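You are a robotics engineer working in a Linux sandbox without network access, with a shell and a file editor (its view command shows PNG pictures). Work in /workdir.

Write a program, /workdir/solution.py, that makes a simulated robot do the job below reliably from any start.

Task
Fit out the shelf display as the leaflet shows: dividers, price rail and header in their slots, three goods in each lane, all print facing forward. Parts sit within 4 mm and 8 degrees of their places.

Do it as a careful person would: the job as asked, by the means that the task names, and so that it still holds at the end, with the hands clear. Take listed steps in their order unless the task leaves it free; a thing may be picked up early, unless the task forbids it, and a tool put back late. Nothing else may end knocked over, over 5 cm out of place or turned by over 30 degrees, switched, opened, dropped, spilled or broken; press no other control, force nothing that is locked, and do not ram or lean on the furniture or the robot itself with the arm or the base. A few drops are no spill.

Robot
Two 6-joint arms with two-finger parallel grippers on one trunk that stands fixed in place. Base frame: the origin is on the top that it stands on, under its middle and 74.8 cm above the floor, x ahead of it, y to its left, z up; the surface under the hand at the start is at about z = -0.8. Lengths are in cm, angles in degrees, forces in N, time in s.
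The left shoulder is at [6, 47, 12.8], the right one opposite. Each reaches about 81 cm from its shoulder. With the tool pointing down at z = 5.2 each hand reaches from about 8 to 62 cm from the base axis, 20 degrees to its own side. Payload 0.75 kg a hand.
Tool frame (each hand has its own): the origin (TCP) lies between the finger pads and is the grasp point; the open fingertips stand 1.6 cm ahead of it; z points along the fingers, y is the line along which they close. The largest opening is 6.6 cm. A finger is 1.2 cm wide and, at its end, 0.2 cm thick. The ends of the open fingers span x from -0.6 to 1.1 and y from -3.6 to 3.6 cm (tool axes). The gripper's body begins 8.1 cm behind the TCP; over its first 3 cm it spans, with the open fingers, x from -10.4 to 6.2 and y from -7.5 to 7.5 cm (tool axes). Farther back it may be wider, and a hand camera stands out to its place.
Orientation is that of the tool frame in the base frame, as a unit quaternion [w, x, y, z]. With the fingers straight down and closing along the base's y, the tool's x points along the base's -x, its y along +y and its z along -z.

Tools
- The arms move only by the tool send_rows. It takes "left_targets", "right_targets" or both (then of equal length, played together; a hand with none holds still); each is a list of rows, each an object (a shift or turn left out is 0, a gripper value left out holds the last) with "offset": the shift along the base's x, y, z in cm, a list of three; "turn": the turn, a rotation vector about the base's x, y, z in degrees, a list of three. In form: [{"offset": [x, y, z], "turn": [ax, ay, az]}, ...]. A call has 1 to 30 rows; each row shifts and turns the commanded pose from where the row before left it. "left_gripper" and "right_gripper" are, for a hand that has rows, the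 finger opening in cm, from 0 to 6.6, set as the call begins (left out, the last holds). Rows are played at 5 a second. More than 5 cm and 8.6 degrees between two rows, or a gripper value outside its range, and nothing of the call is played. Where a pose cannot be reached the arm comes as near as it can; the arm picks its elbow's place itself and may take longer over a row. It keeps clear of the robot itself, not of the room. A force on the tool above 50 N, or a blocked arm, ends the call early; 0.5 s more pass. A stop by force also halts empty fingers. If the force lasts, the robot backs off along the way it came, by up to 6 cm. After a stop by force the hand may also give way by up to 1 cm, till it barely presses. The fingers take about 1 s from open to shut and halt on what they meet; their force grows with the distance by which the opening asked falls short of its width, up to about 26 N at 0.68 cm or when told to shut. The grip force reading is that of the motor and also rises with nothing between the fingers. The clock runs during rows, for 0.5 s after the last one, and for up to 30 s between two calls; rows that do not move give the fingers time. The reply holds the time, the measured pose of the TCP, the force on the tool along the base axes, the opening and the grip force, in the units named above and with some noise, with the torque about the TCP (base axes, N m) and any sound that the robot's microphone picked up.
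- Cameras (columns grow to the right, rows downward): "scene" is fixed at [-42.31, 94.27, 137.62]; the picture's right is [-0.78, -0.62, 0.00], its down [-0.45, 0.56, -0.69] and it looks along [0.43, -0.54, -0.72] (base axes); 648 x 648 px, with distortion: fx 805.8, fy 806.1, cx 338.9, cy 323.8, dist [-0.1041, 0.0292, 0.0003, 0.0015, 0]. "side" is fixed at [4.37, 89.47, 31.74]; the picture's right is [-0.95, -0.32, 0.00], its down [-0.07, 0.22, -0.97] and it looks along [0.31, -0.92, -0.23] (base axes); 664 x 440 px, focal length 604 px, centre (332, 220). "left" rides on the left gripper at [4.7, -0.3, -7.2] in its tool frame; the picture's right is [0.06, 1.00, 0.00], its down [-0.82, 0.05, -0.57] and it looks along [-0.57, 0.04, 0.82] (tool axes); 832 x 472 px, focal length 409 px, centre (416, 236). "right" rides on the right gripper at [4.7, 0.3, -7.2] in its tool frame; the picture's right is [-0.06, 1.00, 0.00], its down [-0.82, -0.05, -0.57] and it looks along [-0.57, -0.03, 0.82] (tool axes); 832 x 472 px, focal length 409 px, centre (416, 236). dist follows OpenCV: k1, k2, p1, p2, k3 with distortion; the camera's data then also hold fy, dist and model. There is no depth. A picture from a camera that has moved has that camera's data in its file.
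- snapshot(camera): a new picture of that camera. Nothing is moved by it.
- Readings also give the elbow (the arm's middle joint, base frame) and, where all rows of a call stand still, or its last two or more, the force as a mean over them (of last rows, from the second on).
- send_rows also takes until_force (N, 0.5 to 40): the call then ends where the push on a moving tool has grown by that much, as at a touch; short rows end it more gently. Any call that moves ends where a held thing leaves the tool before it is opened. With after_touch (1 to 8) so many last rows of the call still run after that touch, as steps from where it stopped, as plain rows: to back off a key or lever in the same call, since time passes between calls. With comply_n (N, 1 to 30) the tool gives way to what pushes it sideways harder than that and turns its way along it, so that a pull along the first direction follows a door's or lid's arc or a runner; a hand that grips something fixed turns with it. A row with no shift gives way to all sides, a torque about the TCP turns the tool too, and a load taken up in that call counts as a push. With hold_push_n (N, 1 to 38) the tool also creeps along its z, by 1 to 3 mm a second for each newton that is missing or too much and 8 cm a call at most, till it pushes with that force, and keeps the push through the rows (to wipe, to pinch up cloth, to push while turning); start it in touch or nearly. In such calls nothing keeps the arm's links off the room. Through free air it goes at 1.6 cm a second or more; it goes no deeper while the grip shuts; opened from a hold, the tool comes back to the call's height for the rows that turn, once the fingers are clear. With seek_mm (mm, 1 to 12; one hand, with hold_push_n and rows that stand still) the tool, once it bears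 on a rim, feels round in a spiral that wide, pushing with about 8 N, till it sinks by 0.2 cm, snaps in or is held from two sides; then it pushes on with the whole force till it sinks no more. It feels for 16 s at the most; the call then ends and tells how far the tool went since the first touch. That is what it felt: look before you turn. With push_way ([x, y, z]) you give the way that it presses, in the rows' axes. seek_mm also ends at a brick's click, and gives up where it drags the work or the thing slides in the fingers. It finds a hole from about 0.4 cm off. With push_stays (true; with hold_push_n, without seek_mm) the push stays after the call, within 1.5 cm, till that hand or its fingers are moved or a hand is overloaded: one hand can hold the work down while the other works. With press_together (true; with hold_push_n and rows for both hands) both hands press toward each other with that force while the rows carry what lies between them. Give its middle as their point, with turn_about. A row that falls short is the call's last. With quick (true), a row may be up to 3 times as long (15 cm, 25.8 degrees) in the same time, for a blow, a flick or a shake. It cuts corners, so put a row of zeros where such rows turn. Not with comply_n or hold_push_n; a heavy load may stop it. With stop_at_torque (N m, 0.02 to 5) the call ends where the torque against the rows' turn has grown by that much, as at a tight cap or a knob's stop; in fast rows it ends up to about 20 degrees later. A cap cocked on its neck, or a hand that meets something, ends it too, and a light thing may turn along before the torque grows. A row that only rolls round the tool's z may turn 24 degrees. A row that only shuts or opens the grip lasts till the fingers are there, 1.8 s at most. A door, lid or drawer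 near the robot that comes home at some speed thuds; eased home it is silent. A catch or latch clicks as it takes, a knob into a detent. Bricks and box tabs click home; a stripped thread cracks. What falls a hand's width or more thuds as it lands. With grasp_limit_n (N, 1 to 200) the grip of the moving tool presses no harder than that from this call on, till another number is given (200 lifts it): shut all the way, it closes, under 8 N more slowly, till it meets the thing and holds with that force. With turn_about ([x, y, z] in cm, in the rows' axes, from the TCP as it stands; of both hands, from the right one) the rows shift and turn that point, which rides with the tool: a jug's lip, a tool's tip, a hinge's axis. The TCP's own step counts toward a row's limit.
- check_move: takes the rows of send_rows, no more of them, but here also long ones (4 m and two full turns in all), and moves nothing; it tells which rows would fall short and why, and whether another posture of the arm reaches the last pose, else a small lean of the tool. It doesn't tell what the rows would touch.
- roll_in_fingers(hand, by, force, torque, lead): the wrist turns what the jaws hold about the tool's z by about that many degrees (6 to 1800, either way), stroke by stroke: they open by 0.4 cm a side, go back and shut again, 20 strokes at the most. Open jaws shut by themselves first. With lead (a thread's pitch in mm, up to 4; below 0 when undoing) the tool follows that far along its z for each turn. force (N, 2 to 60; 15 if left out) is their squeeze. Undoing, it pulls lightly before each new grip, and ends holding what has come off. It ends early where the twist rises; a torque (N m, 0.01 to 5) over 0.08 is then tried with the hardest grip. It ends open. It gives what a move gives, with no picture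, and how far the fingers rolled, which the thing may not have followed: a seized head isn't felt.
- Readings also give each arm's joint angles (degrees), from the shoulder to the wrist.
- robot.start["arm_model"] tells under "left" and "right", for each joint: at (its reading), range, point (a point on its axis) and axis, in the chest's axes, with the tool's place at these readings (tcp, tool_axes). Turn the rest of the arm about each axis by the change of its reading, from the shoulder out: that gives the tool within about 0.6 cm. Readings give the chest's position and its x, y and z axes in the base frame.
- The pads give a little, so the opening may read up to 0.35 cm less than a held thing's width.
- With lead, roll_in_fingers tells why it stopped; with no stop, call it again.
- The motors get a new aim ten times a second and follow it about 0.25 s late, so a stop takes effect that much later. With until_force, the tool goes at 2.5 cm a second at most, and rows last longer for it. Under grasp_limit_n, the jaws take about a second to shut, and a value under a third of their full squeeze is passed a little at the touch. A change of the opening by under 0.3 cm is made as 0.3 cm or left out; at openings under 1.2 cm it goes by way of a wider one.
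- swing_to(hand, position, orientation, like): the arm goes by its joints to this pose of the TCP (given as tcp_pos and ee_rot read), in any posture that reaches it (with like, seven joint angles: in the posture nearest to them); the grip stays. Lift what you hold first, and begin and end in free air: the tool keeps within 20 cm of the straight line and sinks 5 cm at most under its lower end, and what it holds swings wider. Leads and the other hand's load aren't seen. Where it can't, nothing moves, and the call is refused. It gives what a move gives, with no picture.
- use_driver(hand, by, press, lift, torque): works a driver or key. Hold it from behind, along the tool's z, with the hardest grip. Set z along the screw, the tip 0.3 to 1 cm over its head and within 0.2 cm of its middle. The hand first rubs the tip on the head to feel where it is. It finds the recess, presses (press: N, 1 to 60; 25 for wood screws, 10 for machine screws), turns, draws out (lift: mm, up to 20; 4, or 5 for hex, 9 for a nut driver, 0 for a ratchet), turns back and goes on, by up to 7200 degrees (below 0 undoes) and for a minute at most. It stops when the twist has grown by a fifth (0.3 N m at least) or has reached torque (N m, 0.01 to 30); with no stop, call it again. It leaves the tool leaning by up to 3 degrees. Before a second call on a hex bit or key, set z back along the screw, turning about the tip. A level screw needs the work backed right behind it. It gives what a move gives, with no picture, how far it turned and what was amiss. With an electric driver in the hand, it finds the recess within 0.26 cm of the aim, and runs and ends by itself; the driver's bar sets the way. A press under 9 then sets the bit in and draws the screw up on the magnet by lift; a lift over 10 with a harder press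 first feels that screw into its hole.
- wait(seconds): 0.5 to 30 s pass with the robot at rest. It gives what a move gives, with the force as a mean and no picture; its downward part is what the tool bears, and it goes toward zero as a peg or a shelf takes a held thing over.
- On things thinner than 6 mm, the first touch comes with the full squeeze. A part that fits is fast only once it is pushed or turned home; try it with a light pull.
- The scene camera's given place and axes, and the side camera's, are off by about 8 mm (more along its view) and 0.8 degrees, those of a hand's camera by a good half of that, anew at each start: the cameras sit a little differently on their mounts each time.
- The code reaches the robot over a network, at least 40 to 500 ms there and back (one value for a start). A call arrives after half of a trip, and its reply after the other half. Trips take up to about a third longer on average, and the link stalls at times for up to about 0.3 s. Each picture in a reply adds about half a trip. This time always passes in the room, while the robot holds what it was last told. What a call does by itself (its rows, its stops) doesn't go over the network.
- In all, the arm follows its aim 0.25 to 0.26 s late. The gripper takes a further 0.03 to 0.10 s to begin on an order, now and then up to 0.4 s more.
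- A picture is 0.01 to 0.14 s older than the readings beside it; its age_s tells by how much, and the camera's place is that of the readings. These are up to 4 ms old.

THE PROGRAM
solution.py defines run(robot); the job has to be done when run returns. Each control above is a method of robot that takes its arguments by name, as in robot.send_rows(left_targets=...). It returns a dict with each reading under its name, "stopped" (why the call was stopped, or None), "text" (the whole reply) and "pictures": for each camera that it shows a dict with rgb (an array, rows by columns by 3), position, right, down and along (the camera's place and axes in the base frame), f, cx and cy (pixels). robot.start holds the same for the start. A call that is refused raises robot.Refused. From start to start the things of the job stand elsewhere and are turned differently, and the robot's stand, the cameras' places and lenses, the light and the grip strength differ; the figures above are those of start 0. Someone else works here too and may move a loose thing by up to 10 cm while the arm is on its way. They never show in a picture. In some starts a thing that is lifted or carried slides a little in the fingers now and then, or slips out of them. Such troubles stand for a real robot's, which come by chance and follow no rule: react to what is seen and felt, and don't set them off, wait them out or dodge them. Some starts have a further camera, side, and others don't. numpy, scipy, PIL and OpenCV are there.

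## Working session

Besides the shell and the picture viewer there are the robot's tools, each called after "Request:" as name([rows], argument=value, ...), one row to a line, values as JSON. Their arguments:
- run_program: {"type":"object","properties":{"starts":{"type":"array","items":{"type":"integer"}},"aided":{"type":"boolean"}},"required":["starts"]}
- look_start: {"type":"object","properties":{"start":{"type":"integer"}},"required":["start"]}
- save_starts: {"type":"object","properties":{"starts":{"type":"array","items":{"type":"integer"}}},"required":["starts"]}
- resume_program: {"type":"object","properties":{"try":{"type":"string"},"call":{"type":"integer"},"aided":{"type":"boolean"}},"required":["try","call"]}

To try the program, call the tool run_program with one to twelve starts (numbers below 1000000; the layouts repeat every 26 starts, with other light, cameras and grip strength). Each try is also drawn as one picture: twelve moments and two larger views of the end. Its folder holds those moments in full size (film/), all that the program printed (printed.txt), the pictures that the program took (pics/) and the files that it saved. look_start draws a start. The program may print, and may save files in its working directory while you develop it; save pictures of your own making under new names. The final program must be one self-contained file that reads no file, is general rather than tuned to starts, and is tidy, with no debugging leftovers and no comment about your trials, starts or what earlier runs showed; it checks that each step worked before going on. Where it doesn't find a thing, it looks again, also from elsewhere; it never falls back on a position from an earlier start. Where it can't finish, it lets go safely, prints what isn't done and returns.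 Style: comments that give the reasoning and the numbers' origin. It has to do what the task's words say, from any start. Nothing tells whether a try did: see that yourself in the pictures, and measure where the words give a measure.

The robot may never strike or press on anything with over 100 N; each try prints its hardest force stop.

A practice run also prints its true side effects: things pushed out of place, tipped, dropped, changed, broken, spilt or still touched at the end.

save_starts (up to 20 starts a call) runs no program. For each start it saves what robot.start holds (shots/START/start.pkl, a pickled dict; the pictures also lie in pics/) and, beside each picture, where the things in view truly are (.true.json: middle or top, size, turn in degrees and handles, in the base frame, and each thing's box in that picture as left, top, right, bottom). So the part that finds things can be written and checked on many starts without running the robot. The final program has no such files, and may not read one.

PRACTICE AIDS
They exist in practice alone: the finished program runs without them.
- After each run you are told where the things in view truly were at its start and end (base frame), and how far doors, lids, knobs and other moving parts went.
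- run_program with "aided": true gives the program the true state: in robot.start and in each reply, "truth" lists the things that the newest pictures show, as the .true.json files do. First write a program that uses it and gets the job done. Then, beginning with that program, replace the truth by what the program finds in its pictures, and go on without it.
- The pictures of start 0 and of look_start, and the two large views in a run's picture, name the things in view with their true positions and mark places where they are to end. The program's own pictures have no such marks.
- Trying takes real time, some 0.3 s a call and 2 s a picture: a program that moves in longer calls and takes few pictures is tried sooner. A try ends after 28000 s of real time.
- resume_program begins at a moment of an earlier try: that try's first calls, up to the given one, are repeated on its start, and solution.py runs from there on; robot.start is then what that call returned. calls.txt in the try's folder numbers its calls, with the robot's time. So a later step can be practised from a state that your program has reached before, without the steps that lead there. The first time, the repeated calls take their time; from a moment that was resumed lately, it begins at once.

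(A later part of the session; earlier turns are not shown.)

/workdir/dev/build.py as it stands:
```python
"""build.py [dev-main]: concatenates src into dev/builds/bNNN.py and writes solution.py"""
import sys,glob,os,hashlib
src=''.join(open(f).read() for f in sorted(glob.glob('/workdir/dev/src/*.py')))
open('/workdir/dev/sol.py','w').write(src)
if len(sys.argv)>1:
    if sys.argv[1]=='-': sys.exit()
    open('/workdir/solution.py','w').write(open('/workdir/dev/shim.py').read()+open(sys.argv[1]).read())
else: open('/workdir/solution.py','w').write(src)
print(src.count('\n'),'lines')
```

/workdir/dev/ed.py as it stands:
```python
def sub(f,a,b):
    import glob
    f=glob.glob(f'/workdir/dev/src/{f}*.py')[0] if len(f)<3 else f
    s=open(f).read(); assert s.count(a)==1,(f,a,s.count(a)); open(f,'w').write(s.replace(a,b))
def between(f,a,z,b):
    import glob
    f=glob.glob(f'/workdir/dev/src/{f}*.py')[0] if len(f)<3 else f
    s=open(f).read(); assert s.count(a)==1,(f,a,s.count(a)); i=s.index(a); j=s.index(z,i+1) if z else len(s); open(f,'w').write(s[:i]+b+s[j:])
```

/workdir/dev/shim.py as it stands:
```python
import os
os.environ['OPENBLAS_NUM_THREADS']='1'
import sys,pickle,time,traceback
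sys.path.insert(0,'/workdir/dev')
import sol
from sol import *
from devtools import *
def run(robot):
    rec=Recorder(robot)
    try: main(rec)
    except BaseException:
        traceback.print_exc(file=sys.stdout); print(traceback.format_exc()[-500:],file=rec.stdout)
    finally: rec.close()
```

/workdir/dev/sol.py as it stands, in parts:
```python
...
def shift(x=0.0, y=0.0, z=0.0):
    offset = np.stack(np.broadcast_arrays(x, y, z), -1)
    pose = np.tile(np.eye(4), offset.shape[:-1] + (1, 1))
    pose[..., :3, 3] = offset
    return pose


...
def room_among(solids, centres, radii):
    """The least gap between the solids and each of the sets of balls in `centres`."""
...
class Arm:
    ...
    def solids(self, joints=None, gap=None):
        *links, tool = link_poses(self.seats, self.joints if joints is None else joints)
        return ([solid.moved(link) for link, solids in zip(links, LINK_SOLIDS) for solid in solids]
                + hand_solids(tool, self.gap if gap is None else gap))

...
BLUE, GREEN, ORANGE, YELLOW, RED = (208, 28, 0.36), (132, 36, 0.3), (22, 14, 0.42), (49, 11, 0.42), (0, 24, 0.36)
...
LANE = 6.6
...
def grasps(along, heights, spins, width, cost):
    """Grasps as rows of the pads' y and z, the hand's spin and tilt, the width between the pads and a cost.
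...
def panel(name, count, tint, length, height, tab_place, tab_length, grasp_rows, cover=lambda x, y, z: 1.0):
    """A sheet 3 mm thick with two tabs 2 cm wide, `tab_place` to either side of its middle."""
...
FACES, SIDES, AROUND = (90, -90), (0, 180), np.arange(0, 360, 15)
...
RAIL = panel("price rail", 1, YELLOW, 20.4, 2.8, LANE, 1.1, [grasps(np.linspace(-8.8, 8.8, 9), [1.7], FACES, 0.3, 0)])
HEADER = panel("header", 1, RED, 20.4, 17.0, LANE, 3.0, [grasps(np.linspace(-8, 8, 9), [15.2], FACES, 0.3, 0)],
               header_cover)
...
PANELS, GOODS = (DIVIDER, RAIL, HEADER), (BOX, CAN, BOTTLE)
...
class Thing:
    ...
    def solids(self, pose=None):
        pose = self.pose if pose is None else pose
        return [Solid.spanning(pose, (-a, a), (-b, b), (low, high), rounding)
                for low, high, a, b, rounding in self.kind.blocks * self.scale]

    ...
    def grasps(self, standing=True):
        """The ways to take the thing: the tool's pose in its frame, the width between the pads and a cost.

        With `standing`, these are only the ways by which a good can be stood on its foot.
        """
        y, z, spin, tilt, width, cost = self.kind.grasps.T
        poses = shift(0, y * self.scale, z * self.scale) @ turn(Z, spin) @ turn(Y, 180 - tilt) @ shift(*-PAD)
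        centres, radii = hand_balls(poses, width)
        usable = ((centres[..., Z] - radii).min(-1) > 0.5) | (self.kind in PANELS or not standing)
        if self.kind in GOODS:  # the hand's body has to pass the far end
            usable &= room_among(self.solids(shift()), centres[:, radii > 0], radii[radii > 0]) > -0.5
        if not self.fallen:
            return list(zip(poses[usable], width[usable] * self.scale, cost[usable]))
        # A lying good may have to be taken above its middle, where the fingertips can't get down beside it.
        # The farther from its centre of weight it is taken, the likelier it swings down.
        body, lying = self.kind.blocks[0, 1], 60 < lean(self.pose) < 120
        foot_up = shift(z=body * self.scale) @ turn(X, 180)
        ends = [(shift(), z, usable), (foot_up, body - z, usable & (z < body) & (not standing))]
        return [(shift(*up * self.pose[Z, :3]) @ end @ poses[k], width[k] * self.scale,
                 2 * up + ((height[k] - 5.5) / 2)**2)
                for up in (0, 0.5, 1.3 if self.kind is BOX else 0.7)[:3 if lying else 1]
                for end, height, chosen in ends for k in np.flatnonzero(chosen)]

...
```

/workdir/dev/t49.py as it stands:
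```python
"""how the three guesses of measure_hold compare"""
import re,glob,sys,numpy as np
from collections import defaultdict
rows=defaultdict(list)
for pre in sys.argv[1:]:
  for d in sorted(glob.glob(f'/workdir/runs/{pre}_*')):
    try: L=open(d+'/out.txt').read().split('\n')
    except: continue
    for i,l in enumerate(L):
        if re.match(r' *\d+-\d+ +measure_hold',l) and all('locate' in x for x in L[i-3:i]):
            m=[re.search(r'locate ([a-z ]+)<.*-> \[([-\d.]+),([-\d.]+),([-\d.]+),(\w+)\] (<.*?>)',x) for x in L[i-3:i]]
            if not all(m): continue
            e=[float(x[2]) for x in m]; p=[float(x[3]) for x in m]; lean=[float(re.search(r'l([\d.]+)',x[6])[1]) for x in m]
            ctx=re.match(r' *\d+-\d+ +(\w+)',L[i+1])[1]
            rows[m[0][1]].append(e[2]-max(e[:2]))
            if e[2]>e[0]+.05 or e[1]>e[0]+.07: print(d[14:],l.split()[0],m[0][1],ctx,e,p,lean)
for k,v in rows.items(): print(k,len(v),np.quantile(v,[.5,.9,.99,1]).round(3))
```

```bash
cd /workdir/dev; grep -h -E "^ *[0-9]+-[0-9]+ +close_on header" ../runs/0{2[5-9],3[0-9]}_*/out.txt | sed -E 's/.*\[(left|right),<0.00 ([-0-9.]+) [0-9.]+ h([-0-9.]+) l([0-9.]+)>,[0-9.]+,([0-9.]+).*/\1 cost \5 l\4/' | sort | uniq -c; cat > e18.py <<'EOF'
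from ed import *
sub('f','''        if self.kind in GOODS:  # the hand's body has to pass the far end
            usable &= room_among(self.solids(shift()), centres[:, radii > 0], radii[radii > 0]) > -0.5
''','''        # The hand's body has to pass the thing's far end. The balls around it stand out by half a cm.
        room = room_among(self.solids(shift()), centres[:, radii > 0], radii[radii > 0])
        usable &= room > (0 if self.kind in PANELS else -0.5)
''')
sub('f','''HEADER = panel("header", 1, RED, 20.4, 17.0, LANE, 3.0, [grasps(np.linspace(-8, 8, 9), [15.2], FACES, 0.3, 0)],''',
'''# The header's long tabs would cant in their slots if it were lifted from beyond them.
HEADER = panel("header", 1, RED, 20.4, 17.0, LANE, 3.0, [grasps(np.linspace(-6, 6, 7), [15.2], FACES, 0.3, 0)],''')
EOF
PYTHONPATH=. python3 e18.py; rm -rf ../runs/*/pics; : > resume.txt; python3 build.py m_all.py; cat m_all.py
```

```text
      9 left cost 0.000 l130.0
      8 left cost 0.000 l140.0
      1 left cost 0.111 l100.0
      1 left cost 0.111 l130.0
      8 left cost 0.111 l140.0
      4 left cost 0.111 l150.0
      4 left cost 0.444 l120.0
      3 left cost 0.444 l130.0
      1 left cost 1.000 l140.0
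      1 left cost 1.778 l130.0
      1 right cost 0.111 l160.0
      1 right cost 0.444 l120.0
      1 right cost 0.444 l140.0
      1 right cost 0.444 l150.0
2351 lines
def main(robot):
    adv=Job.advance; rec=Worker.recover
    def advance(job,step):
        save(job,f'ck{robot.n}.pkl'); print('CK',robot.n,show(step),'t',robot.t)
        adv(job,step)
        if step in job.done: print('OFF',step[0].name,difference(job.goal(step),job.done[step].pose))
    def recover(w):
        print('SETBACK',robot.n,sys.exc_info()[1]); rec(w)
    Job.advance=advance; Worker.recover=recover
    Thing.placed=False; trace(sol)
    if robot.start['t']>1:
        R=open('/workdir/dev/resume.txt').read().split()
        job=restore(f'/workdir/runs/{R[0]}/ck{R[1]}.pkl',robot); job.scene.arms[0].link.reading=robot.start; robot.n=int(R[1])
        Job.__new__=lambda c,*a:job; Job.__init__=lambda *a:None; Finder.survey=lambda f:None
    sol.run(robot)
```

Request:
run_program(starts=[78,79,80,81,82,83,84,85,86,87,88,95], aided=true)

```text
start 78: the program ran to its end; ended at 2046 s after 819 calls; force stops 0; side effects: none; picture: runs/035_start78/film.png
truly, at the start (base frame, cm): shelf divider middle [27.4, 35.6, 2.8], turned 2.0 degrees; shelf divider middle [27.6, 31.5, 2.8], turned 2.0 degrees; shelf divider middle [27.8, 27.5, 2.8], turned 2.0 degrees; shelf divider middle [27.9, 23.4, 2.8], turned 2.0 degrees; price rail middle [40.2, 30.0, 1.7], turned -88.0 degrees; header board middle [45.1, 30.2, 10.0], turned -88.0 degrees; dish soap bottle middle [27.2, -20.2, 6.4], turned -115.0 degrees; dish soap bottle middle [32.2, -32.2, 6.4], turned 24.0 degrees; dish soap bottle middle [43.3, -13.8, 6.4], turned 9.0 degrees; scouring powder can middle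 [43.0, -21.8, 5.3], turned -60.0 degrees; scouring powder can middle [43.3, -29.5, 5.3], turned -99.0 degrees; scouring powder can middle [22.7, -10.4, 5.3], turned -38.0 degrees; soap pad box middle [17.2, -26.7, 4.3], turned 131.0 degrees; soap pad box middle [16.7, 4.7, 4.3], turned -42.0 degrees; soap pad box middle [55.8, -31.1, 4.3], turned 20.0 degrees; leaflet middle [59.5, 1.6, 12.2], turned -90.0 degrees
truly, at the end (base frame, cm): shelf divider middle [34.0, 10.8, 2.8], turned 3.0 degrees; shelf divider middle [34.3, 4.1, 2.8], turned 2.0 degrees; shelf divider middle [34.8, -9.2, 2.8], turned 2.0 degrees; shelf divider middle [34.5, -2.6, 2.8], turned 2.0 degrees; price rail middle [26.2, 0.4, 1.7], turned -88.0 degrees; header board middle [43.1, 1.1, 10.0], turned -88.0 degrees; dish soap bottle middle [34.2, 7.4, 8.0], turned -89.0 degrees; dish soap bottle middle [29.1, 7.3, 8.0], turned -89.0 degrees; dish soap bottle middle [39.4, 7.6, 8.0], turned -87.0 degrees; scouring powder can middle [39.7, 1.1, 6.9], turned -87.0 degrees; scouring powder can middle [29.3, 0.7, 6.9], turned -88.0 degrees; scouring powder can middle [34.5, 0.8, 6.9], turned -88.0 degrees; soap pad box middle [29.5, -6.1, 5.9], turned -88.0 degrees; soap pad box middle [39.9, -5.8, 5.9], turned -88.0 degrees; soap pad box middle [34.7, -5.9, 5.9], turned -88.0 degrees

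start 79: the program ran to its end; ended at 2337 s after 987 calls; force stops 0; side effects: none; picture: runs/035_start79/film.png
truly, at the start (base frame, cm): shelf divider middle [28.9, 31.4, 2.8], turned 1.0 degrees; shelf divider middle [28.9, 27.6, 2.8], turned 1.0 degrees; shelf divider middle [29.0, 23.8, 2.8], turned 1.0 degrees; shelf divider middle [29.0, 20.0, 2.8], turned 1.0 degrees; price rail middle [41.7, 25.9, 1.8], turned -89.0 degrees; header board middle [46.2, 26.0, 9.5], turned -89.0 degrees; dish soap bottle middle [31.2, -23.0, 6.2], turned -157.0 degrees; dish soap bottle middle [21.8, -47.0, 6.2], turned -27.0 degrees; dish soap bottle middle [46.4, -18.1, 6.2], turned 92.0 degrees; scouring powder can middle [22.4, 4.5, 5.1], turned 48.0 degrees; scouring powder can middle [34.0, -34.1, 5.1], turned -90.0 degrees; scouring powder can middle [53.4, -32.7, 5.1], turned 176.0 degrees; soap pad box middle [29.4, -42.0, 4.2], turned -173.0 degrees; soap pad box middle [17.4, -31.4, 4.2], turned -97.0 degrees; soap pad box middle [42.8, -41.6, 4.2], turned -166.0 degrees; leaflet middle [60.0, -5.8, 12.4], turned -89.0 degrees
truly, at the end (base frame, cm): shelf divider middle [34.7, 6.2, 2.8], turned 1.0 degrees; shelf divider middle [34.8, -0.1, 2.8], turned 1.0 degrees; shelf divider middle [35.0, -12.6, 2.8], turned 1.0 degrees; shelf divider middle [35.0, -6.3, 2.8], turned 1.0 degrees; price rail middle [27.2, -3.2, 1.8], turned -89.0 degrees; header board middle [43.0, -3.1, 9.5], turned -89.0 degrees; dish soap bottle middle [39.6, 3.3, 7.7], turned -89.0 degrees; dish soap bottle middle [29.9, 2.9, 7.7], turned -90.0 degrees; dish soap bottle middle [34.8, 3.0, 7.7], turned -88.0 degrees; scouring powder can middle [30.0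, -3.2, 6.7], turned -89.0 degrees; scouring powder can middle [39.7, -3.1, 6.7], turned -89.0 degrees; scouring powder can middle [34.8, -3.1, 6.7], turned -90.0 degrees; soap pad box middle [34.8, -9.5, 5.7], turned -89.0 degrees; soap pad box middle [30.1, -9.5, 5.7], turned -89.0 degrees; soap pad box middle [39.7, -9.3, 5.7], turned -89.0 degrees; leaflet middle [60.0, -5.8, 12.4], turned -89.0 degrees

start 80: the program ran to its end; ended at 2168 s after 988 calls; force stops 0; side effects: none; picture: runs/035_start80/film.png
truly, at the start (base frame, cm): shelf divider middle [33.5, 27.6, 2.7], turned -1.0 degrees; shelf divider middle [33.4, 23.8, 2.7], turned -1.0 degrees; shelf divider middle [33.3, 20.0, 2.7], turned -1.0 degrees; shelf divider middle [33.3, 16.2, 2.7], turned -1.0 degrees; price rail middle [46.1, 21.6, 1.7], turned -91.0 degrees; header board middle [50.6, 21.6, 9.4], turned -91.0 degrees; dish soap bottle middle [16.5, -5.7, 6.1], turned -24.0 degrees; dish soap bottle middle [40.0, -55.4, 6.1], turned -110.0 degrees; dish soap bottle middle [29.1, -56.2, 6.1], turned -100.0 degrees; scouring powder can middle [39.1, -30.4, 5.0], turned 133.0 degrees; scouring powder can middle [13.6, -21.3, 5.0], turned 179.0 degrees; scouring powder can middle [24.7, -14.7, 5.0], turned 71.0 degrees; soap pad box middle [24.9, -30.7, 4.1], turned -27.0 degrees; soap pad box middle [48.2, -30.6, 4.1], turned 77.0 degrees; soap pad box middle [41.4, -38.2, 4.1], turned -112.0 degrees; leaflet middle [63.3, -10.7, 13.5], turned -91.0 degrees
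truly, at the end (base frame, cm): shelf divider middle [38.5, 2.1, 2.7], turned -1.0 degrees; shelf divider middle [38.1, -16.6, 2.7], turned -1.0 degrees; shelf divider middle [38.4, -4.1, 2.7], turned -1.0 degrees; shelf divider middle [38.3, -10.3, 2.7], turned -1.0 degrees; price rail middle [30.7, -7.1, 1.7], turned -91.0 degrees; header board middle [46.4, -7.4, 9.4], turned -91.0 degrees; dish soap bottle middle [43.3, -1.1, 7.6], turned -89.0 degrees; dish soap bottle middle [38.4, -1.1, 7.6], turned -91.0 degrees; dish soap bottle middle [33.6, -1.0, 7.6], turned -90.0 degrees; scouring powder can middle [38.4, -7.2, 6.5], turned -91.0 degrees; scouring powder can middle [33.5, -7.1, 6.5], turned -90.0 degrees; scouring powder can middle [43.3, -7.3, 6.5], turned -91.0 degrees; soap pad box middle [38.5, -13.5, 5.6], turned -93.0 degrees; soap pad box middle [33.5, -13.3, 5.6], turned -91.0 degrees; soap pad box middle [43.2, -13.5, 5.6], turned -91.0 degrees; leaflet middle [63.3, -10.7, 13.5], turned -91.0 degrees

start 81: the program ran to its end; ended at 2375 s after 905 calls; force stops 0; side effects: none; picture: runs/035_start81/film.png
truly, at the start (base frame, cm): shelf divider middle [25.9, 37.6, 3.5], turned 5.0 degrees; shelf divider middle [26.2, 33.5, 3.5], turned 5.0 degrees; shelf divider middle [26.6, 29.4, 3.5], turned 5.0 degrees; shelf divider middle [26.9, 25.2, 3.5], turned 5.0 degrees; price rail middle [38.9, 32.5, 2.3], turned -85.0 degrees; header board middle [43.8, 32.9, 10.8], turned -85.0 degrees; dish soap bottle middle [30.1, -39.7, 7.2], turned 22.0 degrees; dish soap bottle middle [18.6, -32.7, 7.2], turned 168.0 degrees; dish soap bottle middle [25.1, -23.5, 7.2], turned -139.0 degrees; scouring powder can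 middle [12.8, -2.8, 6.0], turned 63.0 degrees; scouring powder can middle [35.0, -18.1, 6.0], turned 138.0 degrees; scouring powder can middle [44.6, -17.6, 6.0], turned 58.0 degrees; soap pad box middle [43.4, -39.8, 5.0], turned -13.0 degrees; soap pad box middle [20.1, -14.4, 5.0], turned 56.0 degrees; soap pad box middle [52.7, -33.8, 5.0], turned -7.0 degrees; leaflet middle [59.5, 2.1, 12.9], turned -85.0 degrees
truly, at the end (base frame, cm): shelf divider middle [33.5, 13.2, 3.5], turned 5.0 degrees; shelf divider middle [34.0, 6.5, 3.5], turned 5.0 degrees; shelf divider middle [34.6, -0.4, 3.5], turned 5.0 degrees; shelf divider middle [35.2, -7.2, 3.5], turned 5.0 degrees; price rail middle [25.9, 2.3, 2.3], turned -85.0 degrees; header board middle [43.1, 3.7, 10.8], turned -85.0 degrees; dish soap bottle middle [28.5, 9.2, 8.8], turned -85.0 degrees; dish soap bottle middle [33.9, 9.9, 8.8], turned -85.0 degrees; dish soap bottle middle [39.1, 10.3, 8.8], turned -85.0 degrees; scouring powder can middle [34.2, 3.0, 7.7], turned -85.0 degrees; scouring powder can middle [39.7, 3.5, 7.7], turned -85.0 degrees; scouring powder can middle [28.9, 2.6, 7.7], turned -84.0 degrees; soap pad box middle [29.6, -4.4, 6.6], turned -86.0 degrees; soap pad box middle [40.3, -3.4, 6.6], turned -85.0 degrees; soap pad box middle [34.9, -3.8, 6.6], turned -85.0 degrees

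start 82: the program ran to its end; ended at 2180 s after 884 calls; force stops 0; side effects: none; picture: runs/035_start82/film.png
truly, at the start (base frame, cm): shelf divider middle [31.4, 35.5, 3.0], turned 3.0 degrees; shelf divider middle [31.6, 31.4, 3.0], turned 3.0 degrees; shelf divider middle [31.8, 27.4, 3.0], turned 3.0 degrees; shelf divider middle [32.1, 23.3, 3.0], turned 3.0 degrees; price rail middle [44.3, 30.1, 1.9], turned -87.0 degrees; header board middle [49.1, 30.4, 10.1], turned -87.0 degrees; dish soap bottle middle [37.7, -31.8, 6.6], turned -73.0 degrees; dish soap bottle middle [26.8, -31.3, 6.6], turned 154.0 degrees; dish soap bottle middle [45.9, -15.6, 6.6], turned 22.0 degrees; scouring powder can middle [16.1, 7.0, 5.5], turned -178.0 degrees; scouring powder can middle [22.4, -2.6, 5.5], turned -108.0 degrees; scouring powder can middle [46.3, -23.6, 5.5], turned 46.0 degrees; soap pad box middle [17.0, -22.7, 4.4], turned -56.0 degrees; soap pad box middle [33.8, -20.4, 4.4], turned -111.0 degrees; soap pad box middle [58.8, -38.2, 4.4], turned 65.0 degrees; leaflet middle [64.3, 2.1, 13.1], turned -87.0 degrees
truly, at the end (base frame, cm): shelf divider middle [38.3, 10.8, 3.0], turned 3.0 degrees; shelf divider middle [38.8, 4.1, 3.0], turned 3.0 degrees; shelf divider middle [39.5, -9.2, 3.0], turned 3.0 degrees; shelf divider middle [39.1, -2.5, 3.0], turned 4.0 degrees; price rail middle [30.7, 0.3, 1.9], turned -87.0 degrees; header board middle [47.3, 1.2, 10.1], turned -87.0 degrees; dish soap bottle middle [43.8, 7.8, 8.2], turned -89.0 degrees; dish soap bottle middle [38.6, 7.4, 8.2], turned -86.0 degrees; dish soap bottle middle [33.4, 7.2, 8.2], turned -84.0 degrees; scouring powder can middle [39.1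, 0.8, 7.1], turned -86.0 degrees; scouring powder can middle [44.2, 1.1, 7.1], turned -86.0 degrees; scouring powder can middle [33.7, 0.5, 7.1], turned -87.0 degrees; soap pad box middle [34.1, -6.2, 6.1], turned -87.0 degrees; soap pad box middle [44.5, -5.6, 6.1], turned -87.0 degrees; soap pad box middle [39.4, -6.0, 6.1], turned -86.0 degrees

start 83: the program ran to its end; ended at 1794 s after 776 calls; force stops 0; side effects: none; picture: runs/035_start83/film.png
truly, at the start (base frame, cm): shelf divider middle [26.2, 33.3, 3.5], turned 2.0 degrees; shelf divider middle [26.4, 29.0, 3.5], turned 2.0 degrees; shelf divider middle [26.5, 24.7, 3.5], turned 2.0 degrees; shelf divider middle [26.7, 20.4, 3.5], turned 2.0 degrees; price rail middle [38.9, 27.3, 2.4], turned -88.0 degrees; header board middle [44.0, 27.5, 11.1], turned -88.0 degrees; dish soap bottle middle [58.5, -34.0, 7.4], turned 180.0 degrees; dish soap bottle middle [13.2, -22.6, 7.4], turned 136.0 degrees; dish soap bottle middle [25.2, -47.8, 7.4], turned 8.0 degrees; scouring powder can middle [10.5, -7.5, 6.2], turned -97.0 degrees; scouring powder can middle [20.1, -36.6, 6.2], turned -11.0 degrees; scouring powder can middle [39.7, -31.1, 6.2], turned 77.0 degrees; soap pad box middle [37.5, -21.7, 5.1], turned -77.0 degrees; soap pad box middle [30.6, -36.6, 5.1], turned -124.0 degrees; soap pad box middle [42.1, -42.5, 5.1], turned 77.0 degrees; leaflet middle [58.1, -5.1, 13.5], turned -89.0 degrees
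truly, at the end (base frame, cm): shelf divider middle [32.6, 8.7, 3.5], turned 2.0 degrees; shelf divider middle [32.9, 1.6, 3.5], turned 2.0 degrees; shelf divider middle [33.4, -12.6, 3.5], turned 2.0 degrees; shelf divider middle [33.2, -5.5, 3.5], turned 2.0 degrees; price rail middle [24.3, -2.2, 2.4], turned -88.0 degrees; header board middle [41.9, -1.6, 11.1], turned -88.0 degrees; dish soap bottle middle [27.3, 4.9, 9.1], turned -88.0 degrees; dish soap bottle middle [38.1, 5.4, 9.1], turned -87.0 degrees; dish soap bottle middle [32.8, 5.0, 9.1], turned -90.0 degrees; scouring powder can middle [33.1, -1.8, 7.9], turned -87.0 degrees; scouring powder can middle [38.6, -1.7, 7.9], turned -89.0 degrees; scouring powder can middle [27.4, -2.0, 7.9], turned -88.0 degrees; soap pad box middle [38.8, -8.8, 6.8], turned -88.0 degrees; soap pad box middle [33.1, -9.0, 6.8], turned -88.0 degrees; soap pad box middle [27.7, -9.2, 6.8], turned -88.0 degrees; leaflet middle [58.1, -5.1, 13.5], turned -89.0 degrees

start 84: the program ran to its end; ended at 2071 s after 810 calls; force stops 0; side effects: none; picture: runs/035_start84/film.png
truly, at the start (base frame, cm): shelf divider middle [32.0, 27.0, 3.2], turned -5.0 degrees; shelf divider middle [31.6, 22.9, 3.2], turned -5.0 degrees; shelf divider middle [31.3, 18.8, 3.2], turned -5.0 degrees; shelf divider middle [30.9, 14.6, 3.2], turned -5.0 degrees; price rail middle [43.9, 19.8, 2.1], turned -95.0 degrees; header board middle [48.9, 19.4, 10.6], turned -95.0 degrees; dish soap bottle middle [31.7, -42.7, 6.9], turned -51.0 degrees; dish soap bottle middle [23.0, -37.9, 6.9], turned -161.0 degrees; dish soap bottle middle [27.7, -27.9, 6.9], turned 81.0 degrees; scouring powder can middle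 [18.2, -15.2, 5.8], turned 107.0 degrees; scouring powder can middle [30.2, -54.2, 5.8], turned -112.0 degrees; scouring powder can middle [36.3, -34.3, 5.8], turned -54.0 degrees; soap pad box middle [10.6, -27.8, 4.7], turned -88.0 degrees; soap pad box middle [17.3, -56.5, 4.7], turned 62.0 degrees; soap pad box middle [44.8, -52.3, 4.7], turned 11.0 degrees; leaflet middle [55.9, -16.4, 12.0], turned -90.0 degrees
truly, at the end (base frame, cm): shelf divider middle [35.3, 1.7, 3.2], turned -5.0 degrees; shelf divider middle [34.8, -5.1, 3.2], turned -5.0 degrees; shelf divider middle [33.7, -18.7, 3.2], turned -5.0 degrees; shelf divider middle [34.3, -11.9, 3.2], turned -5.0 degrees; price rail middle [26.2, -7.8, 2.1], turned -95.0 degrees; header board middle [43.3, -9.2, 10.6], turned -95.0 degrees; dish soap bottle middle [40.3, -2.1, 8.6], turned -96.0 degrees; dish soap bottle middle [29.7, -1.2, 8.6], turned -95.0 degrees; dish soap bottle middle [35.0, -1.6, 8.6], turned -95.0 degrees; scouring powder can middle [34.4, -8.5, 7.4], turned -94.0 degrees; scouring powder can middle [29.2, -8.1, 7.4], turned -94.0 degrees; scouring powder can middle [39.8, -9.0, 7.4], turned -94.0 degrees; soap pad box middle [28.7, -15.0, 6.4], turned -95.0 degrees; soap pad box middle [33.9, -15.3, 6.4], turned -95.0 degrees; soap pad box middle [39.2, -15.8, 6.4], turned -95.0 degrees; leaflet middle [55.9, -16.4, 12.0], turned -90.0 degrees

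start 85: the program ran to its end; ended at 2057 s after 866 calls; force stops 0; side effects: none; picture: runs/035_start85/film.png
truly, at the start (base frame, cm): shelf divider middle [15.0, 32.3, 3.3], turned 14.0 degrees; shelf divider middle [15.9, 28.5, 3.3], turned 14.0 degrees; shelf divider middle [16.9, 24.7, 3.3], turned 14.0 degrees; shelf divider middle [17.8, 20.9, 3.3], turned 14.0 degrees; price rail middle [28.7, 29.7, 2.3], turned -76.0 degrees; header board middle [33.2, 30.9, 10.3], turned -76.0 degrees; dish soap bottle middle [19.8, -11.7, 6.8], turned 95.0 degrees; dish soap bottle middle [10.3, -19.9, 6.8], turned 14.0 degrees; dish soap bottle middle [38.7, -38.6, 6.8], turned 148.0 degrees; scouring powder can middle [53.9, -30.3, 5.8], turned -6.0 degrees; scouring powder can middle [43.2, -29.1, 5.8], turned 169.0 degrees; scouring powder can middle [18.1, -40.2, 5.8], turned -47.0 degrees; soap pad box middle [29.3, -20.6, 4.8], turned 177.0 degrees; soap pad box middle [43.0, -8.1, 4.8], turned 112.0 degrees; soap pad box middle [20.2, -23.9, 4.8], turned 96.0 degrees; green price ticket middle [11.0, 83.7, 2.6], turned -76.0 degrees
truly, at the end (base frame, cm): shelf divider middle [26.4, 9.2, 3.3], turned 14.0 degrees; shelf divider middle [28.0, 3.0, 3.3], turned 14.0 degrees; shelf divider middle [31.2, -9.6, 3.3], turned 14.0 degrees; shelf divider middle [29.6, -3.3, 3.3], turned 14.0 degrees; price rail middle [21.1, -2.1, 2.3], turned -76.0 degrees; header board middle [37.1, 1.9, 10.3], turned -76.0 degrees; dish soap bottle middle [22.5, 4.7, 8.4], turned -76.0 degrees; dish soap bottle middle [32.1, 7.3, 8.4], turned -77.0 degrees; dish soap bottle middle [27.2, 6.2, 8.4], turned -75.0 degrees; scouring powder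 can middle [23.9, -1.4, 7.3], turned -74.0 degrees; scouring powder can middle [28.8, -0.1, 7.3], turned -76.0 degrees; scouring powder can middle [33.6, 1.2, 7.3], turned -76.0 degrees; soap pad box middle [35.3, -5.1, 6.3], turned -76.0 degrees; soap pad box middle [25.5, -7.8, 6.3], turned -76.0 degrees; soap pad box middle [30.3, -6.4, 6.3], turned -77.0 degrees

start 86: the program ran to its end; ended at 2142 s after 802 calls; force stops 0; side effects: none; picture: runs/035_start86/film.png
truly, at the start (base frame, cm): shelf divider middle [23.0, 34.4, 2.5], turned 11.0 degrees; shelf divider middle [23.7, 30.7, 2.5], turned 11.0 degrees; shelf divider middle [24.4, 27.0, 2.5], turned 11.0 degrees; shelf divider middle [25.2, 23.2, 2.5], turned 11.0 degrees; price rail middle [36.6, 31.2, 1.4], turned -79.0 degrees; header board middle [41.1, 32.1, 9.2], turned -79.0 degrees; dish soap bottle middle [40.4, -16.6, 5.8], turned -95.0 degrees; dish soap bottle middle [48.5, -47.8, 5.8], turned 52.0 degrees; dish soap bottle middle [32.7, -27.6, 5.8], turned 25.0 degrees; scouring powder can middle [11.7, -19.5, 4.8], turned -175.0 degrees; scouring powder can middle [22.7, -19.7, 4.8], turned 168.0 degrees; scouring powder can middle [17.9, -8.6, 4.8], turned 151.0 degrees; soap pad box middle [60.5, -26.1, 3.8], turned -79.0 degrees; soap pad box middle [30.8, -20.2, 3.8], turned -35.0 degrees; soap pad box middle [40.2, -26.2, 3.8], turned 63.0 degrees; leaflet middle [60.1, 3.2, 13.4], turned -79.0 degrees
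truly, at the end (base frame, cm): shelf divider middle [33.2, 10.6, 2.5], turned 11.0 degrees; shelf divider middle [36.8, -7.8, 2.5], turned 11.0 degrees; shelf divider middle [34.4, 4.5, 2.5], turned 11.0 degrees; shelf divider middle [35.6, -1.7, 2.5], turned 11.0 degrees; price rail middle [27.4, 0.0, 1.4], turned -79.0 degrees; header board middle [43.0, 2.9, 9.2], turned -79.0 degrees; dish soap bottle middle [33.8, 7.6, 7.4], turned -79.0 degrees; dish soap bottle middle [29.2, 6.5, 7.4], turned -80.0 degrees; dish soap bottle middle [38.7, 8.5, 7.4], turned -79.0 degrees; scouring powder can middle [30.2, 0.6, 6.3], turned -79.0 degrees; scouring powder can middle [34.9, 1.6, 6.3], turned -78.0 degrees; scouring powder can middle [39.8, 2.3, 6.3], turned -78.0 degrees; soap pad box middle [36.2, -4.6, 5.4], turned -80.0 degrees; soap pad box middle [31.5, -5.5, 5.4], turned -79.0 degrees; soap pad box middle [41.0, -3.7, 5.4], turned -80.0 degrees

start 87: the program ran to its end; ended at 1929 s after 841 calls; force stops 0; side effects: none; picture: runs/035_start87/film.png
truly, at the start (base frame, cm): shelf divider middle [26.4, 34.6, 3.5], turned 3.0 degrees; shelf divider middle [26.6, 30.5, 3.5], turned 3.0 degrees; shelf divider middle [26.8, 26.5, 3.5], turned 3.0 degrees; shelf divider middle [27.0, 22.4, 3.5], turned 3.0 degrees; price rail middle [39.2, 29.2, 2.4], turned -87.0 degrees; header board middle [44.1, 29.5, 10.6], turned -87.0 degrees; dish soap bottle middle [28.3, -43.7, 7.1], turned -178.0 degrees; dish soap bottle middle [47.3, -31.7, 7.1], turned -159.0 degrees; dish soap bottle middle [17.7, -6.7, 7.1], turned 32.0 degrees; scouring powder can middle [21.2, -35.9, 6.0], turned -148.0 degrees; scouring powder can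 middle [39.6, -36.4, 6.0], turned -163.0 degrees; scouring powder can middle [44.7, -47.8, 6.0], turned -103.0 degrees; soap pad box middle [26.6, -23.8, 4.9], turned 74.0 degrees; soap pad box middle [34.5, -18.1, 4.9], turned 130.0 degrees; soap pad box middle [44.4, -22.4, 4.9], turned -145.0 degrees; leaflet middle [60.5, -3.8, 12.9], turned -88.0 degrees
truly, at the end (base frame, cm): shelf divider middle [33.3, 9.9, 3.5], turned 3.0 degrees; shelf divider middle [34.4, -10.2, 3.5], turned 3.0 degrees; shelf divider middle [33.7, 3.2, 3.5], turned 3.0 degrees; shelf divider middle [34.1, -3.5, 3.5], turned 3.0 degrees; price rail middle [25.6, -0.6, 2.4], turned -87.0 degrees; header board middle [42.7, 0.3, 10.6], turned -87.0 degrees; dish soap bottle middle [28.2, 6.2, 8.7], turned -86.0 degrees; dish soap bottle middle [33.5, 6.5, 8.7], turned -87.0 degrees; dish soap bottle middle [38.7, 6.7, 8.7], turned -87.0 degrees; scouring powder can middle [28.5, -0.5, 7.6], turned -87.0 degrees; scouring powder can middle [39.0, 0.1, 7.6], turned -87.0 degrees; scouring powder can middle [33.7, -0.2, 7.6], turned -86.0 degrees; soap pad box middle [29.0, -7.1, 6.6], turned -87.0 degrees; soap pad box middle [34.1, -6.8, 6.6], turned -87.0 degrees; soap pad box middle [39.3, -6.6, 6.6], turned -87.0 degrees; leaflet middle [60.5, -3.8, 12.9], turned -88.0 degrees

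start 88: the program ran to its end; ended at 2050 s after 915 calls; force stops 0; side effects: none; picture: runs/035_start88/film.png
truly, at the start (base frame, cm): shelf divider middle [23.3, 33.5, 3.0], turned 9.0 degrees; shelf divider middle [23.9, 29.7, 3.0], turned 9.0 degrees; shelf divider middle [24.5, 26.0, 3.0], turned 9.0 degrees; shelf divider middle [25.0, 22.2, 3.0], turned 9.0 degrees; price rail middle [36.8, 29.7, 2.0], turned -81.0 degrees; header board middle [41.3, 30.4, 9.7], turned -81.0 degrees; dish soap bottle middle [44.6, -36.5, 6.4], turned 26.0 degrees; dish soap bottle middle [19.9, -9.2, 6.4], turned 48.0 degrees; dish soap bottle middle [33.7, -18.4, 6.4], turned -81.0 degrees; scouring powder can middle [11.1, 0.8, 5.3], turned 79.0 degrees; scouring powder can middle [21.9, -18.2, 5.3], turned -165.0 degrees; scouring powder can middle [48.9, -49.9, 5.3], turned -166.0 degrees; soap pad box middle [33.5, -37.0, 4.4], turned 20.0 degrees; soap pad box middle [54.3, -28.0, 4.4], turned -142.0 degrees; soap pad box middle [42.2, -20.4, 4.4], turned -20.0 degrees; leaflet middle [59.2, 0.8, 13.4], turned -81.0 degrees
truly, at the end (base frame, cm): shelf divider middle [32.6, 9.3, 3.0], turned 9.0 degrees; shelf divider middle [35.3, -9.4, 3.0], turned 9.0 degrees; shelf divider middle [33.4, 3.1, 3.0], turned 9.0 degrees; shelf divider middle [34.4, -3.1, 3.0], turned 8.0 degrees; price rail middle [26.3, -1.1, 2.0], turned -81.0 degrees; header board middle [42.0, 1.2, 9.7], turned -82.0 degrees; dish soap bottle middle [28.1, 5.7, 7.9], turned -80.0 degrees; dish soap bottle middle [37.9, 6.8, 7.9], turned -83.0 degrees; dish soap bottle middle [33.0, 6.2, 7.9], turned -82.0 degrees; scouring powder can middle [29.1, -0.8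, 6.9], turned -80.0 degrees; scouring powder can middle [38.8, 0.8, 6.9], turned -81.0 degrees; scouring powder can middle [34.0, 0.2, 6.9], turned -82.0 degrees; soap pad box middle [30.0, -6.7, 5.9], turned -82.0 degrees; soap pad box middle [34.8, -5.9, 5.9], turned -82.0 degrees; soap pad box middle [39.8, -5.3, 5.9], turned -81.0 degrees

start 95: the program ran to its end; ended at 1878 s after 809 calls; force stops 0; side effects: none; picture: runs/035_start95/film.png
truly, at the start (base frame, cm): shelf divider middle [34.6, 23.2, 3.2], turned -13.0 degrees; shelf divider middle [33.7, 19.5, 3.2], turned -13.0 degrees; shelf divider middle [32.9, 15.7, 3.2], turned -13.0 degrees; shelf divider middle [32.0, 12.0, 3.2], turned -13.0 degrees; price rail middle [45.7, 14.7, 2.2], turned -103.0 degrees; header board middle [50.2, 13.7, 10.0], turned -103.0 degrees; dish soap bottle middle [17.5, -14.2, 6.7], turned 96.0 degrees; dish soap bottle middle [27.1, -32.8, 6.7], turned -134.0 degrees; dish soap bottle middle [-2.1, -18.2, 6.7], turned -157.0 degrees; scouring powder can middle [17.9, -22.4, 5.6], turned 163.0 degrees; scouring powder can middle [12.3, -58.4, 5.6], turned 130.0 degrees; scouring powder can middle [-4.6, -28.3, 5.6], turned 60.0 degrees; soap pad box middle [20.3, 0.2, 4.6], turned 67.0 degrees; soap pad box middle [47.0, -41.2, 4.6], turned -75.0 degrees; soap pad box middle [38.5, -58.3, 4.6], turned 85.0 degrees; leaflet middle [57.5, -16.2, 13.0], turned -103.0 degrees
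truly, at the end (base frame, cm): shelf divider middle [34.3, -2.7, 3.2], turned -13.0 degrees; shelf divider middle [32.9, -8.8, 3.2], turned -13.0 degrees; shelf divider middle [31.5, -15.0, 3.2], turned -13.0 degrees; shelf divider middle [30.0, -21.1, 3.2], turned -13.0 degrees; price rail middle [24.6, -10.1, 2.2], turned -103.0 degrees; header board middle [40.3, -13.7, 10.0], turned -103.0 degrees; dish soap bottle middle [33.5, -5.6, 8.2], turned -104.0 degrees; dish soap bottle middle [38.3, -6.9, 8.2], turned -104.0 degrees; dish soap bottle middle [28.7, -4.7, 8.2], turned -98.0 degrees; scouring powder can middle [36.9, -13.0, 7.1], turned -102.0 degrees; scouring powder can middle [27.3, -10.8, 7.1], turned -103.0 degrees; scouring powder can middle [32.1, -11.9, 7.1], turned -102.0 degrees; soap pad box middle [30.6, -17.9, 6.2], turned -103.0 degrees; soap pad box middle [26.0, -16.9, 6.2], turned -104.0 degrees; soap pad box middle [35.5, -19.3, 6.2], turned -103.0 degrees; leaflet middle [57.5, -16.2, 13.0], turned -103.0 degrees
```

```bash
cd /workdir/dev; python3 jd.py 035; python3 t47.py 035; python3 t48.py 035; python3 t49.py 035
```

```text
== 035_start78 DONE worst can13:0.18 bot12:0.17 can7:0.15[ 0.1   0.15 -0.01] ang 2(bot) ['calls 819']
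== 035_start79 DONE worst box5:0.19 box8:0.18 bot6:0.17[-0.16  0.11  0.  ] ang 1(can) ['calls 987']
    SB the bottle has swivelled in the fingers [796] 
== 035_start80 DONE worst box8:0.28 box11:0.17 box5:0.15[ 0.28 -0.01  0.01] ang 2(box) ['calls 988']
    SB a box has moved [482] 
    SB there is no way to get a box to its place [757] 
== 035_start81 DONE worst bot12:0.19 bot9:0.18 box11:0.14[ 0.04 -0.19 -0.02] ang 1(can) ['calls 905']
== 035_start82 DONE worst hea14:0.26 can10:0.18 box8:0.13[-0.25 -0.06 -0.04] ang 3(bot) ['calls 884']
== 035_start83 DONE worst hea14:0.27 box8:0.19 bot6:0.19[-0.27  0.02 -0.01] ang 2(hea) ['calls 776']
    SB the right arm stopped: stopped in row 9 (right hand): the he [421] 
    note 421  (right hand): the held thing left the tool 1
== 035_start84 DONE worst can10:0.13 box5:0.11 box11:0.10[-0.12 -0.02 -0.03] ang 2(can) ['calls 810']
    SB the tabs of the header miss their slots [777] 
== 035_start85 DONE worst bot12:0.24 hea14:0.20 can7:0.16[ 0.12 -0.21  0.  ] ang 2(can) ['calls 866']
== 035_start86 DONE worst can10:0.23 bot12:0.22 box11:0.21[-0.06  0.21 -0.04] ang 1(box) ['calls 802']
== 035_start87 DONE worst can10:0.19 can13:0.18 box5:0.16[-0.19 -0.04 -0.01] ang 2(hea) ['calls 841']
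== 035_start88 DONE worst box8:0.33 box5:0.25 box11:0.23[-0.01  0.33 -0.02] ang 2(bot) ['calls 915']
== 035_start95 DONE worst box8:0.21 bot12:0.17 hea14:0.16[-0.18  0.11  0.03] ang 5(bot) ['calls 809']
    SB the can has swivelled in the fingers [665] 
div 49 probes [ 0 42  4  1  1  0  1]
pre  mean [ 0.12 -0.04  0.07] rms [0.64 1.1  1.1 ] p90 [1.2  2.01 1.89] max [1.71 2.88 2.74]
post mean [ 0.13 -0.32 -0.54] rms [0.68 0.97 1.04] p90 [1.11 1.28 1.63] max [2.11 3.5  2.36]
pri 12 probes [0 9 2 1]
pre  mean [0.34 0.03 0.31] rms [0.77 1.11 0.77] p90 [1.07 1.8  1.18] max [1.47 1.84 1.58]
post mean [ 0.19 -0.01  0.59] rms [0.65 0.87 1.73] p90 [0.79 1.69 2.54] max [1.36 1.93 4.71]
hea 13 probes [0 9 3 0 0 0 0 0 0 0 0 0 0 0 1]
pre  mean [0.17 0.74 0.63] rms [0.85 3.2  1.83] p90 [1.12 3.78 3.4 ] max [2.54 9.82 3.94]
post mean [0.15 1.   0.06] rms [0.62 1.99 0.95] p90 [0.65 2.73 1.15] max [1.71 5.35 1.94]
035_start79 162 div l 3 [ 1.2 -0.8  1.4] [ 1.1 -1.2 -1.9] -0.1 [0.62 0.48 0.62]
035_start79 273 pri r 3 [1.5 0.3 0.1] [ 1.4 -0.3  4.7] 0.3 [0.51 0.46 0.73]
035_start84 665 hea r 14 [ 0.4  2.  -0.1] [0.4 0.6 0.4] 0.3 [0.23 0.78 0.58]
035_start84 780 hea r 1 [ 0.1  9.8 -0.6] [0.6 5.4 0.2] 0.8 [0.47 0.8  0.38]
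035_start88 75 div r 4 [-1.7  1.5  2.7] [-2.1  0.9 -1.2] -0.5 [0.79 0.25 0.56]
035_start88 230 div l 6 [-0.  -2.3 -1.8] [ 0.  -3.5 -2.2] -0.7 [0.59 0.63 0.5 ]
Counter({('divider', 1, 'True'): 49, ('price rail', 1, 'True'): 12, ('header', 1, 'True'): 12})
divider [-0.2   0.38  1.3   2.02  8.8   4.    6.   10.   13.   14.   -1.   -1.    1.    1.2   2.  ]
price rail [-0.3   0.8   1.55  2.44  5.1   4.    4.5   9.5  12.   14.   -3.   -2.    0.    1.9   4.  ]
header [-1.3  -1.15  0.75  2.02  2.4   3.    4.    6.    9.   10.   -1.   -1.    0.5   1.    2.  ]
035_start79 263-263 price rail check_hold [0.672, 0.727, 0.744] [0.575, 0.584, 0.586] [18.7, 20.7, 20.8]
035_start79 796-796 bottle bring [0.259, 0.475, 0.472] [0.343, 0.461, 0.449] [0.3, 7.1, 7.0]
035_start83 81-81 divider bring [0.591, 0.643, 0.644] [0.279, 0.415, 0.418] [0.6, 3.0, 3.1]
035_start84 785-785 header bring [0.443, 0.704, 0.701] [0.638, 0.659, 0.658] [1.0, 2.7, 2.9]
035_start85 289-289 price rail check_hold [0.711, 0.786, 0.784] [0.59, 0.647, 0.654] [6.0, 7.1, 7.1]
035_start95 75-75 divider check_hold [0.488, 0.58, 0.574] [0.627, 0.646, 0.637] [16.1, 19.3, 19.3]
035_start95 665-665 can bring [0.292, 0.528, 0.527] [0.115, 0.162, 0.16] [1.1, 5.6, 5.4]
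035_start95 754-754 header check_hold [0.714, 0.783, 0.782] [0.612, 0.612, 0.606] [14.0, 13.7, 13.7]
bottle 50 [-0.002  0.003  0.008  0.008]
divider 64 [0.    0.003 0.006 0.009]
price rail 24 [-0.002  0.003  0.016  0.017]
box 39 [-0.002  0.003  0.005  0.005]
can 42 [0.    0.003 0.01  0.014]
header 15 [0.001 0.005 0.005 0.005]
```

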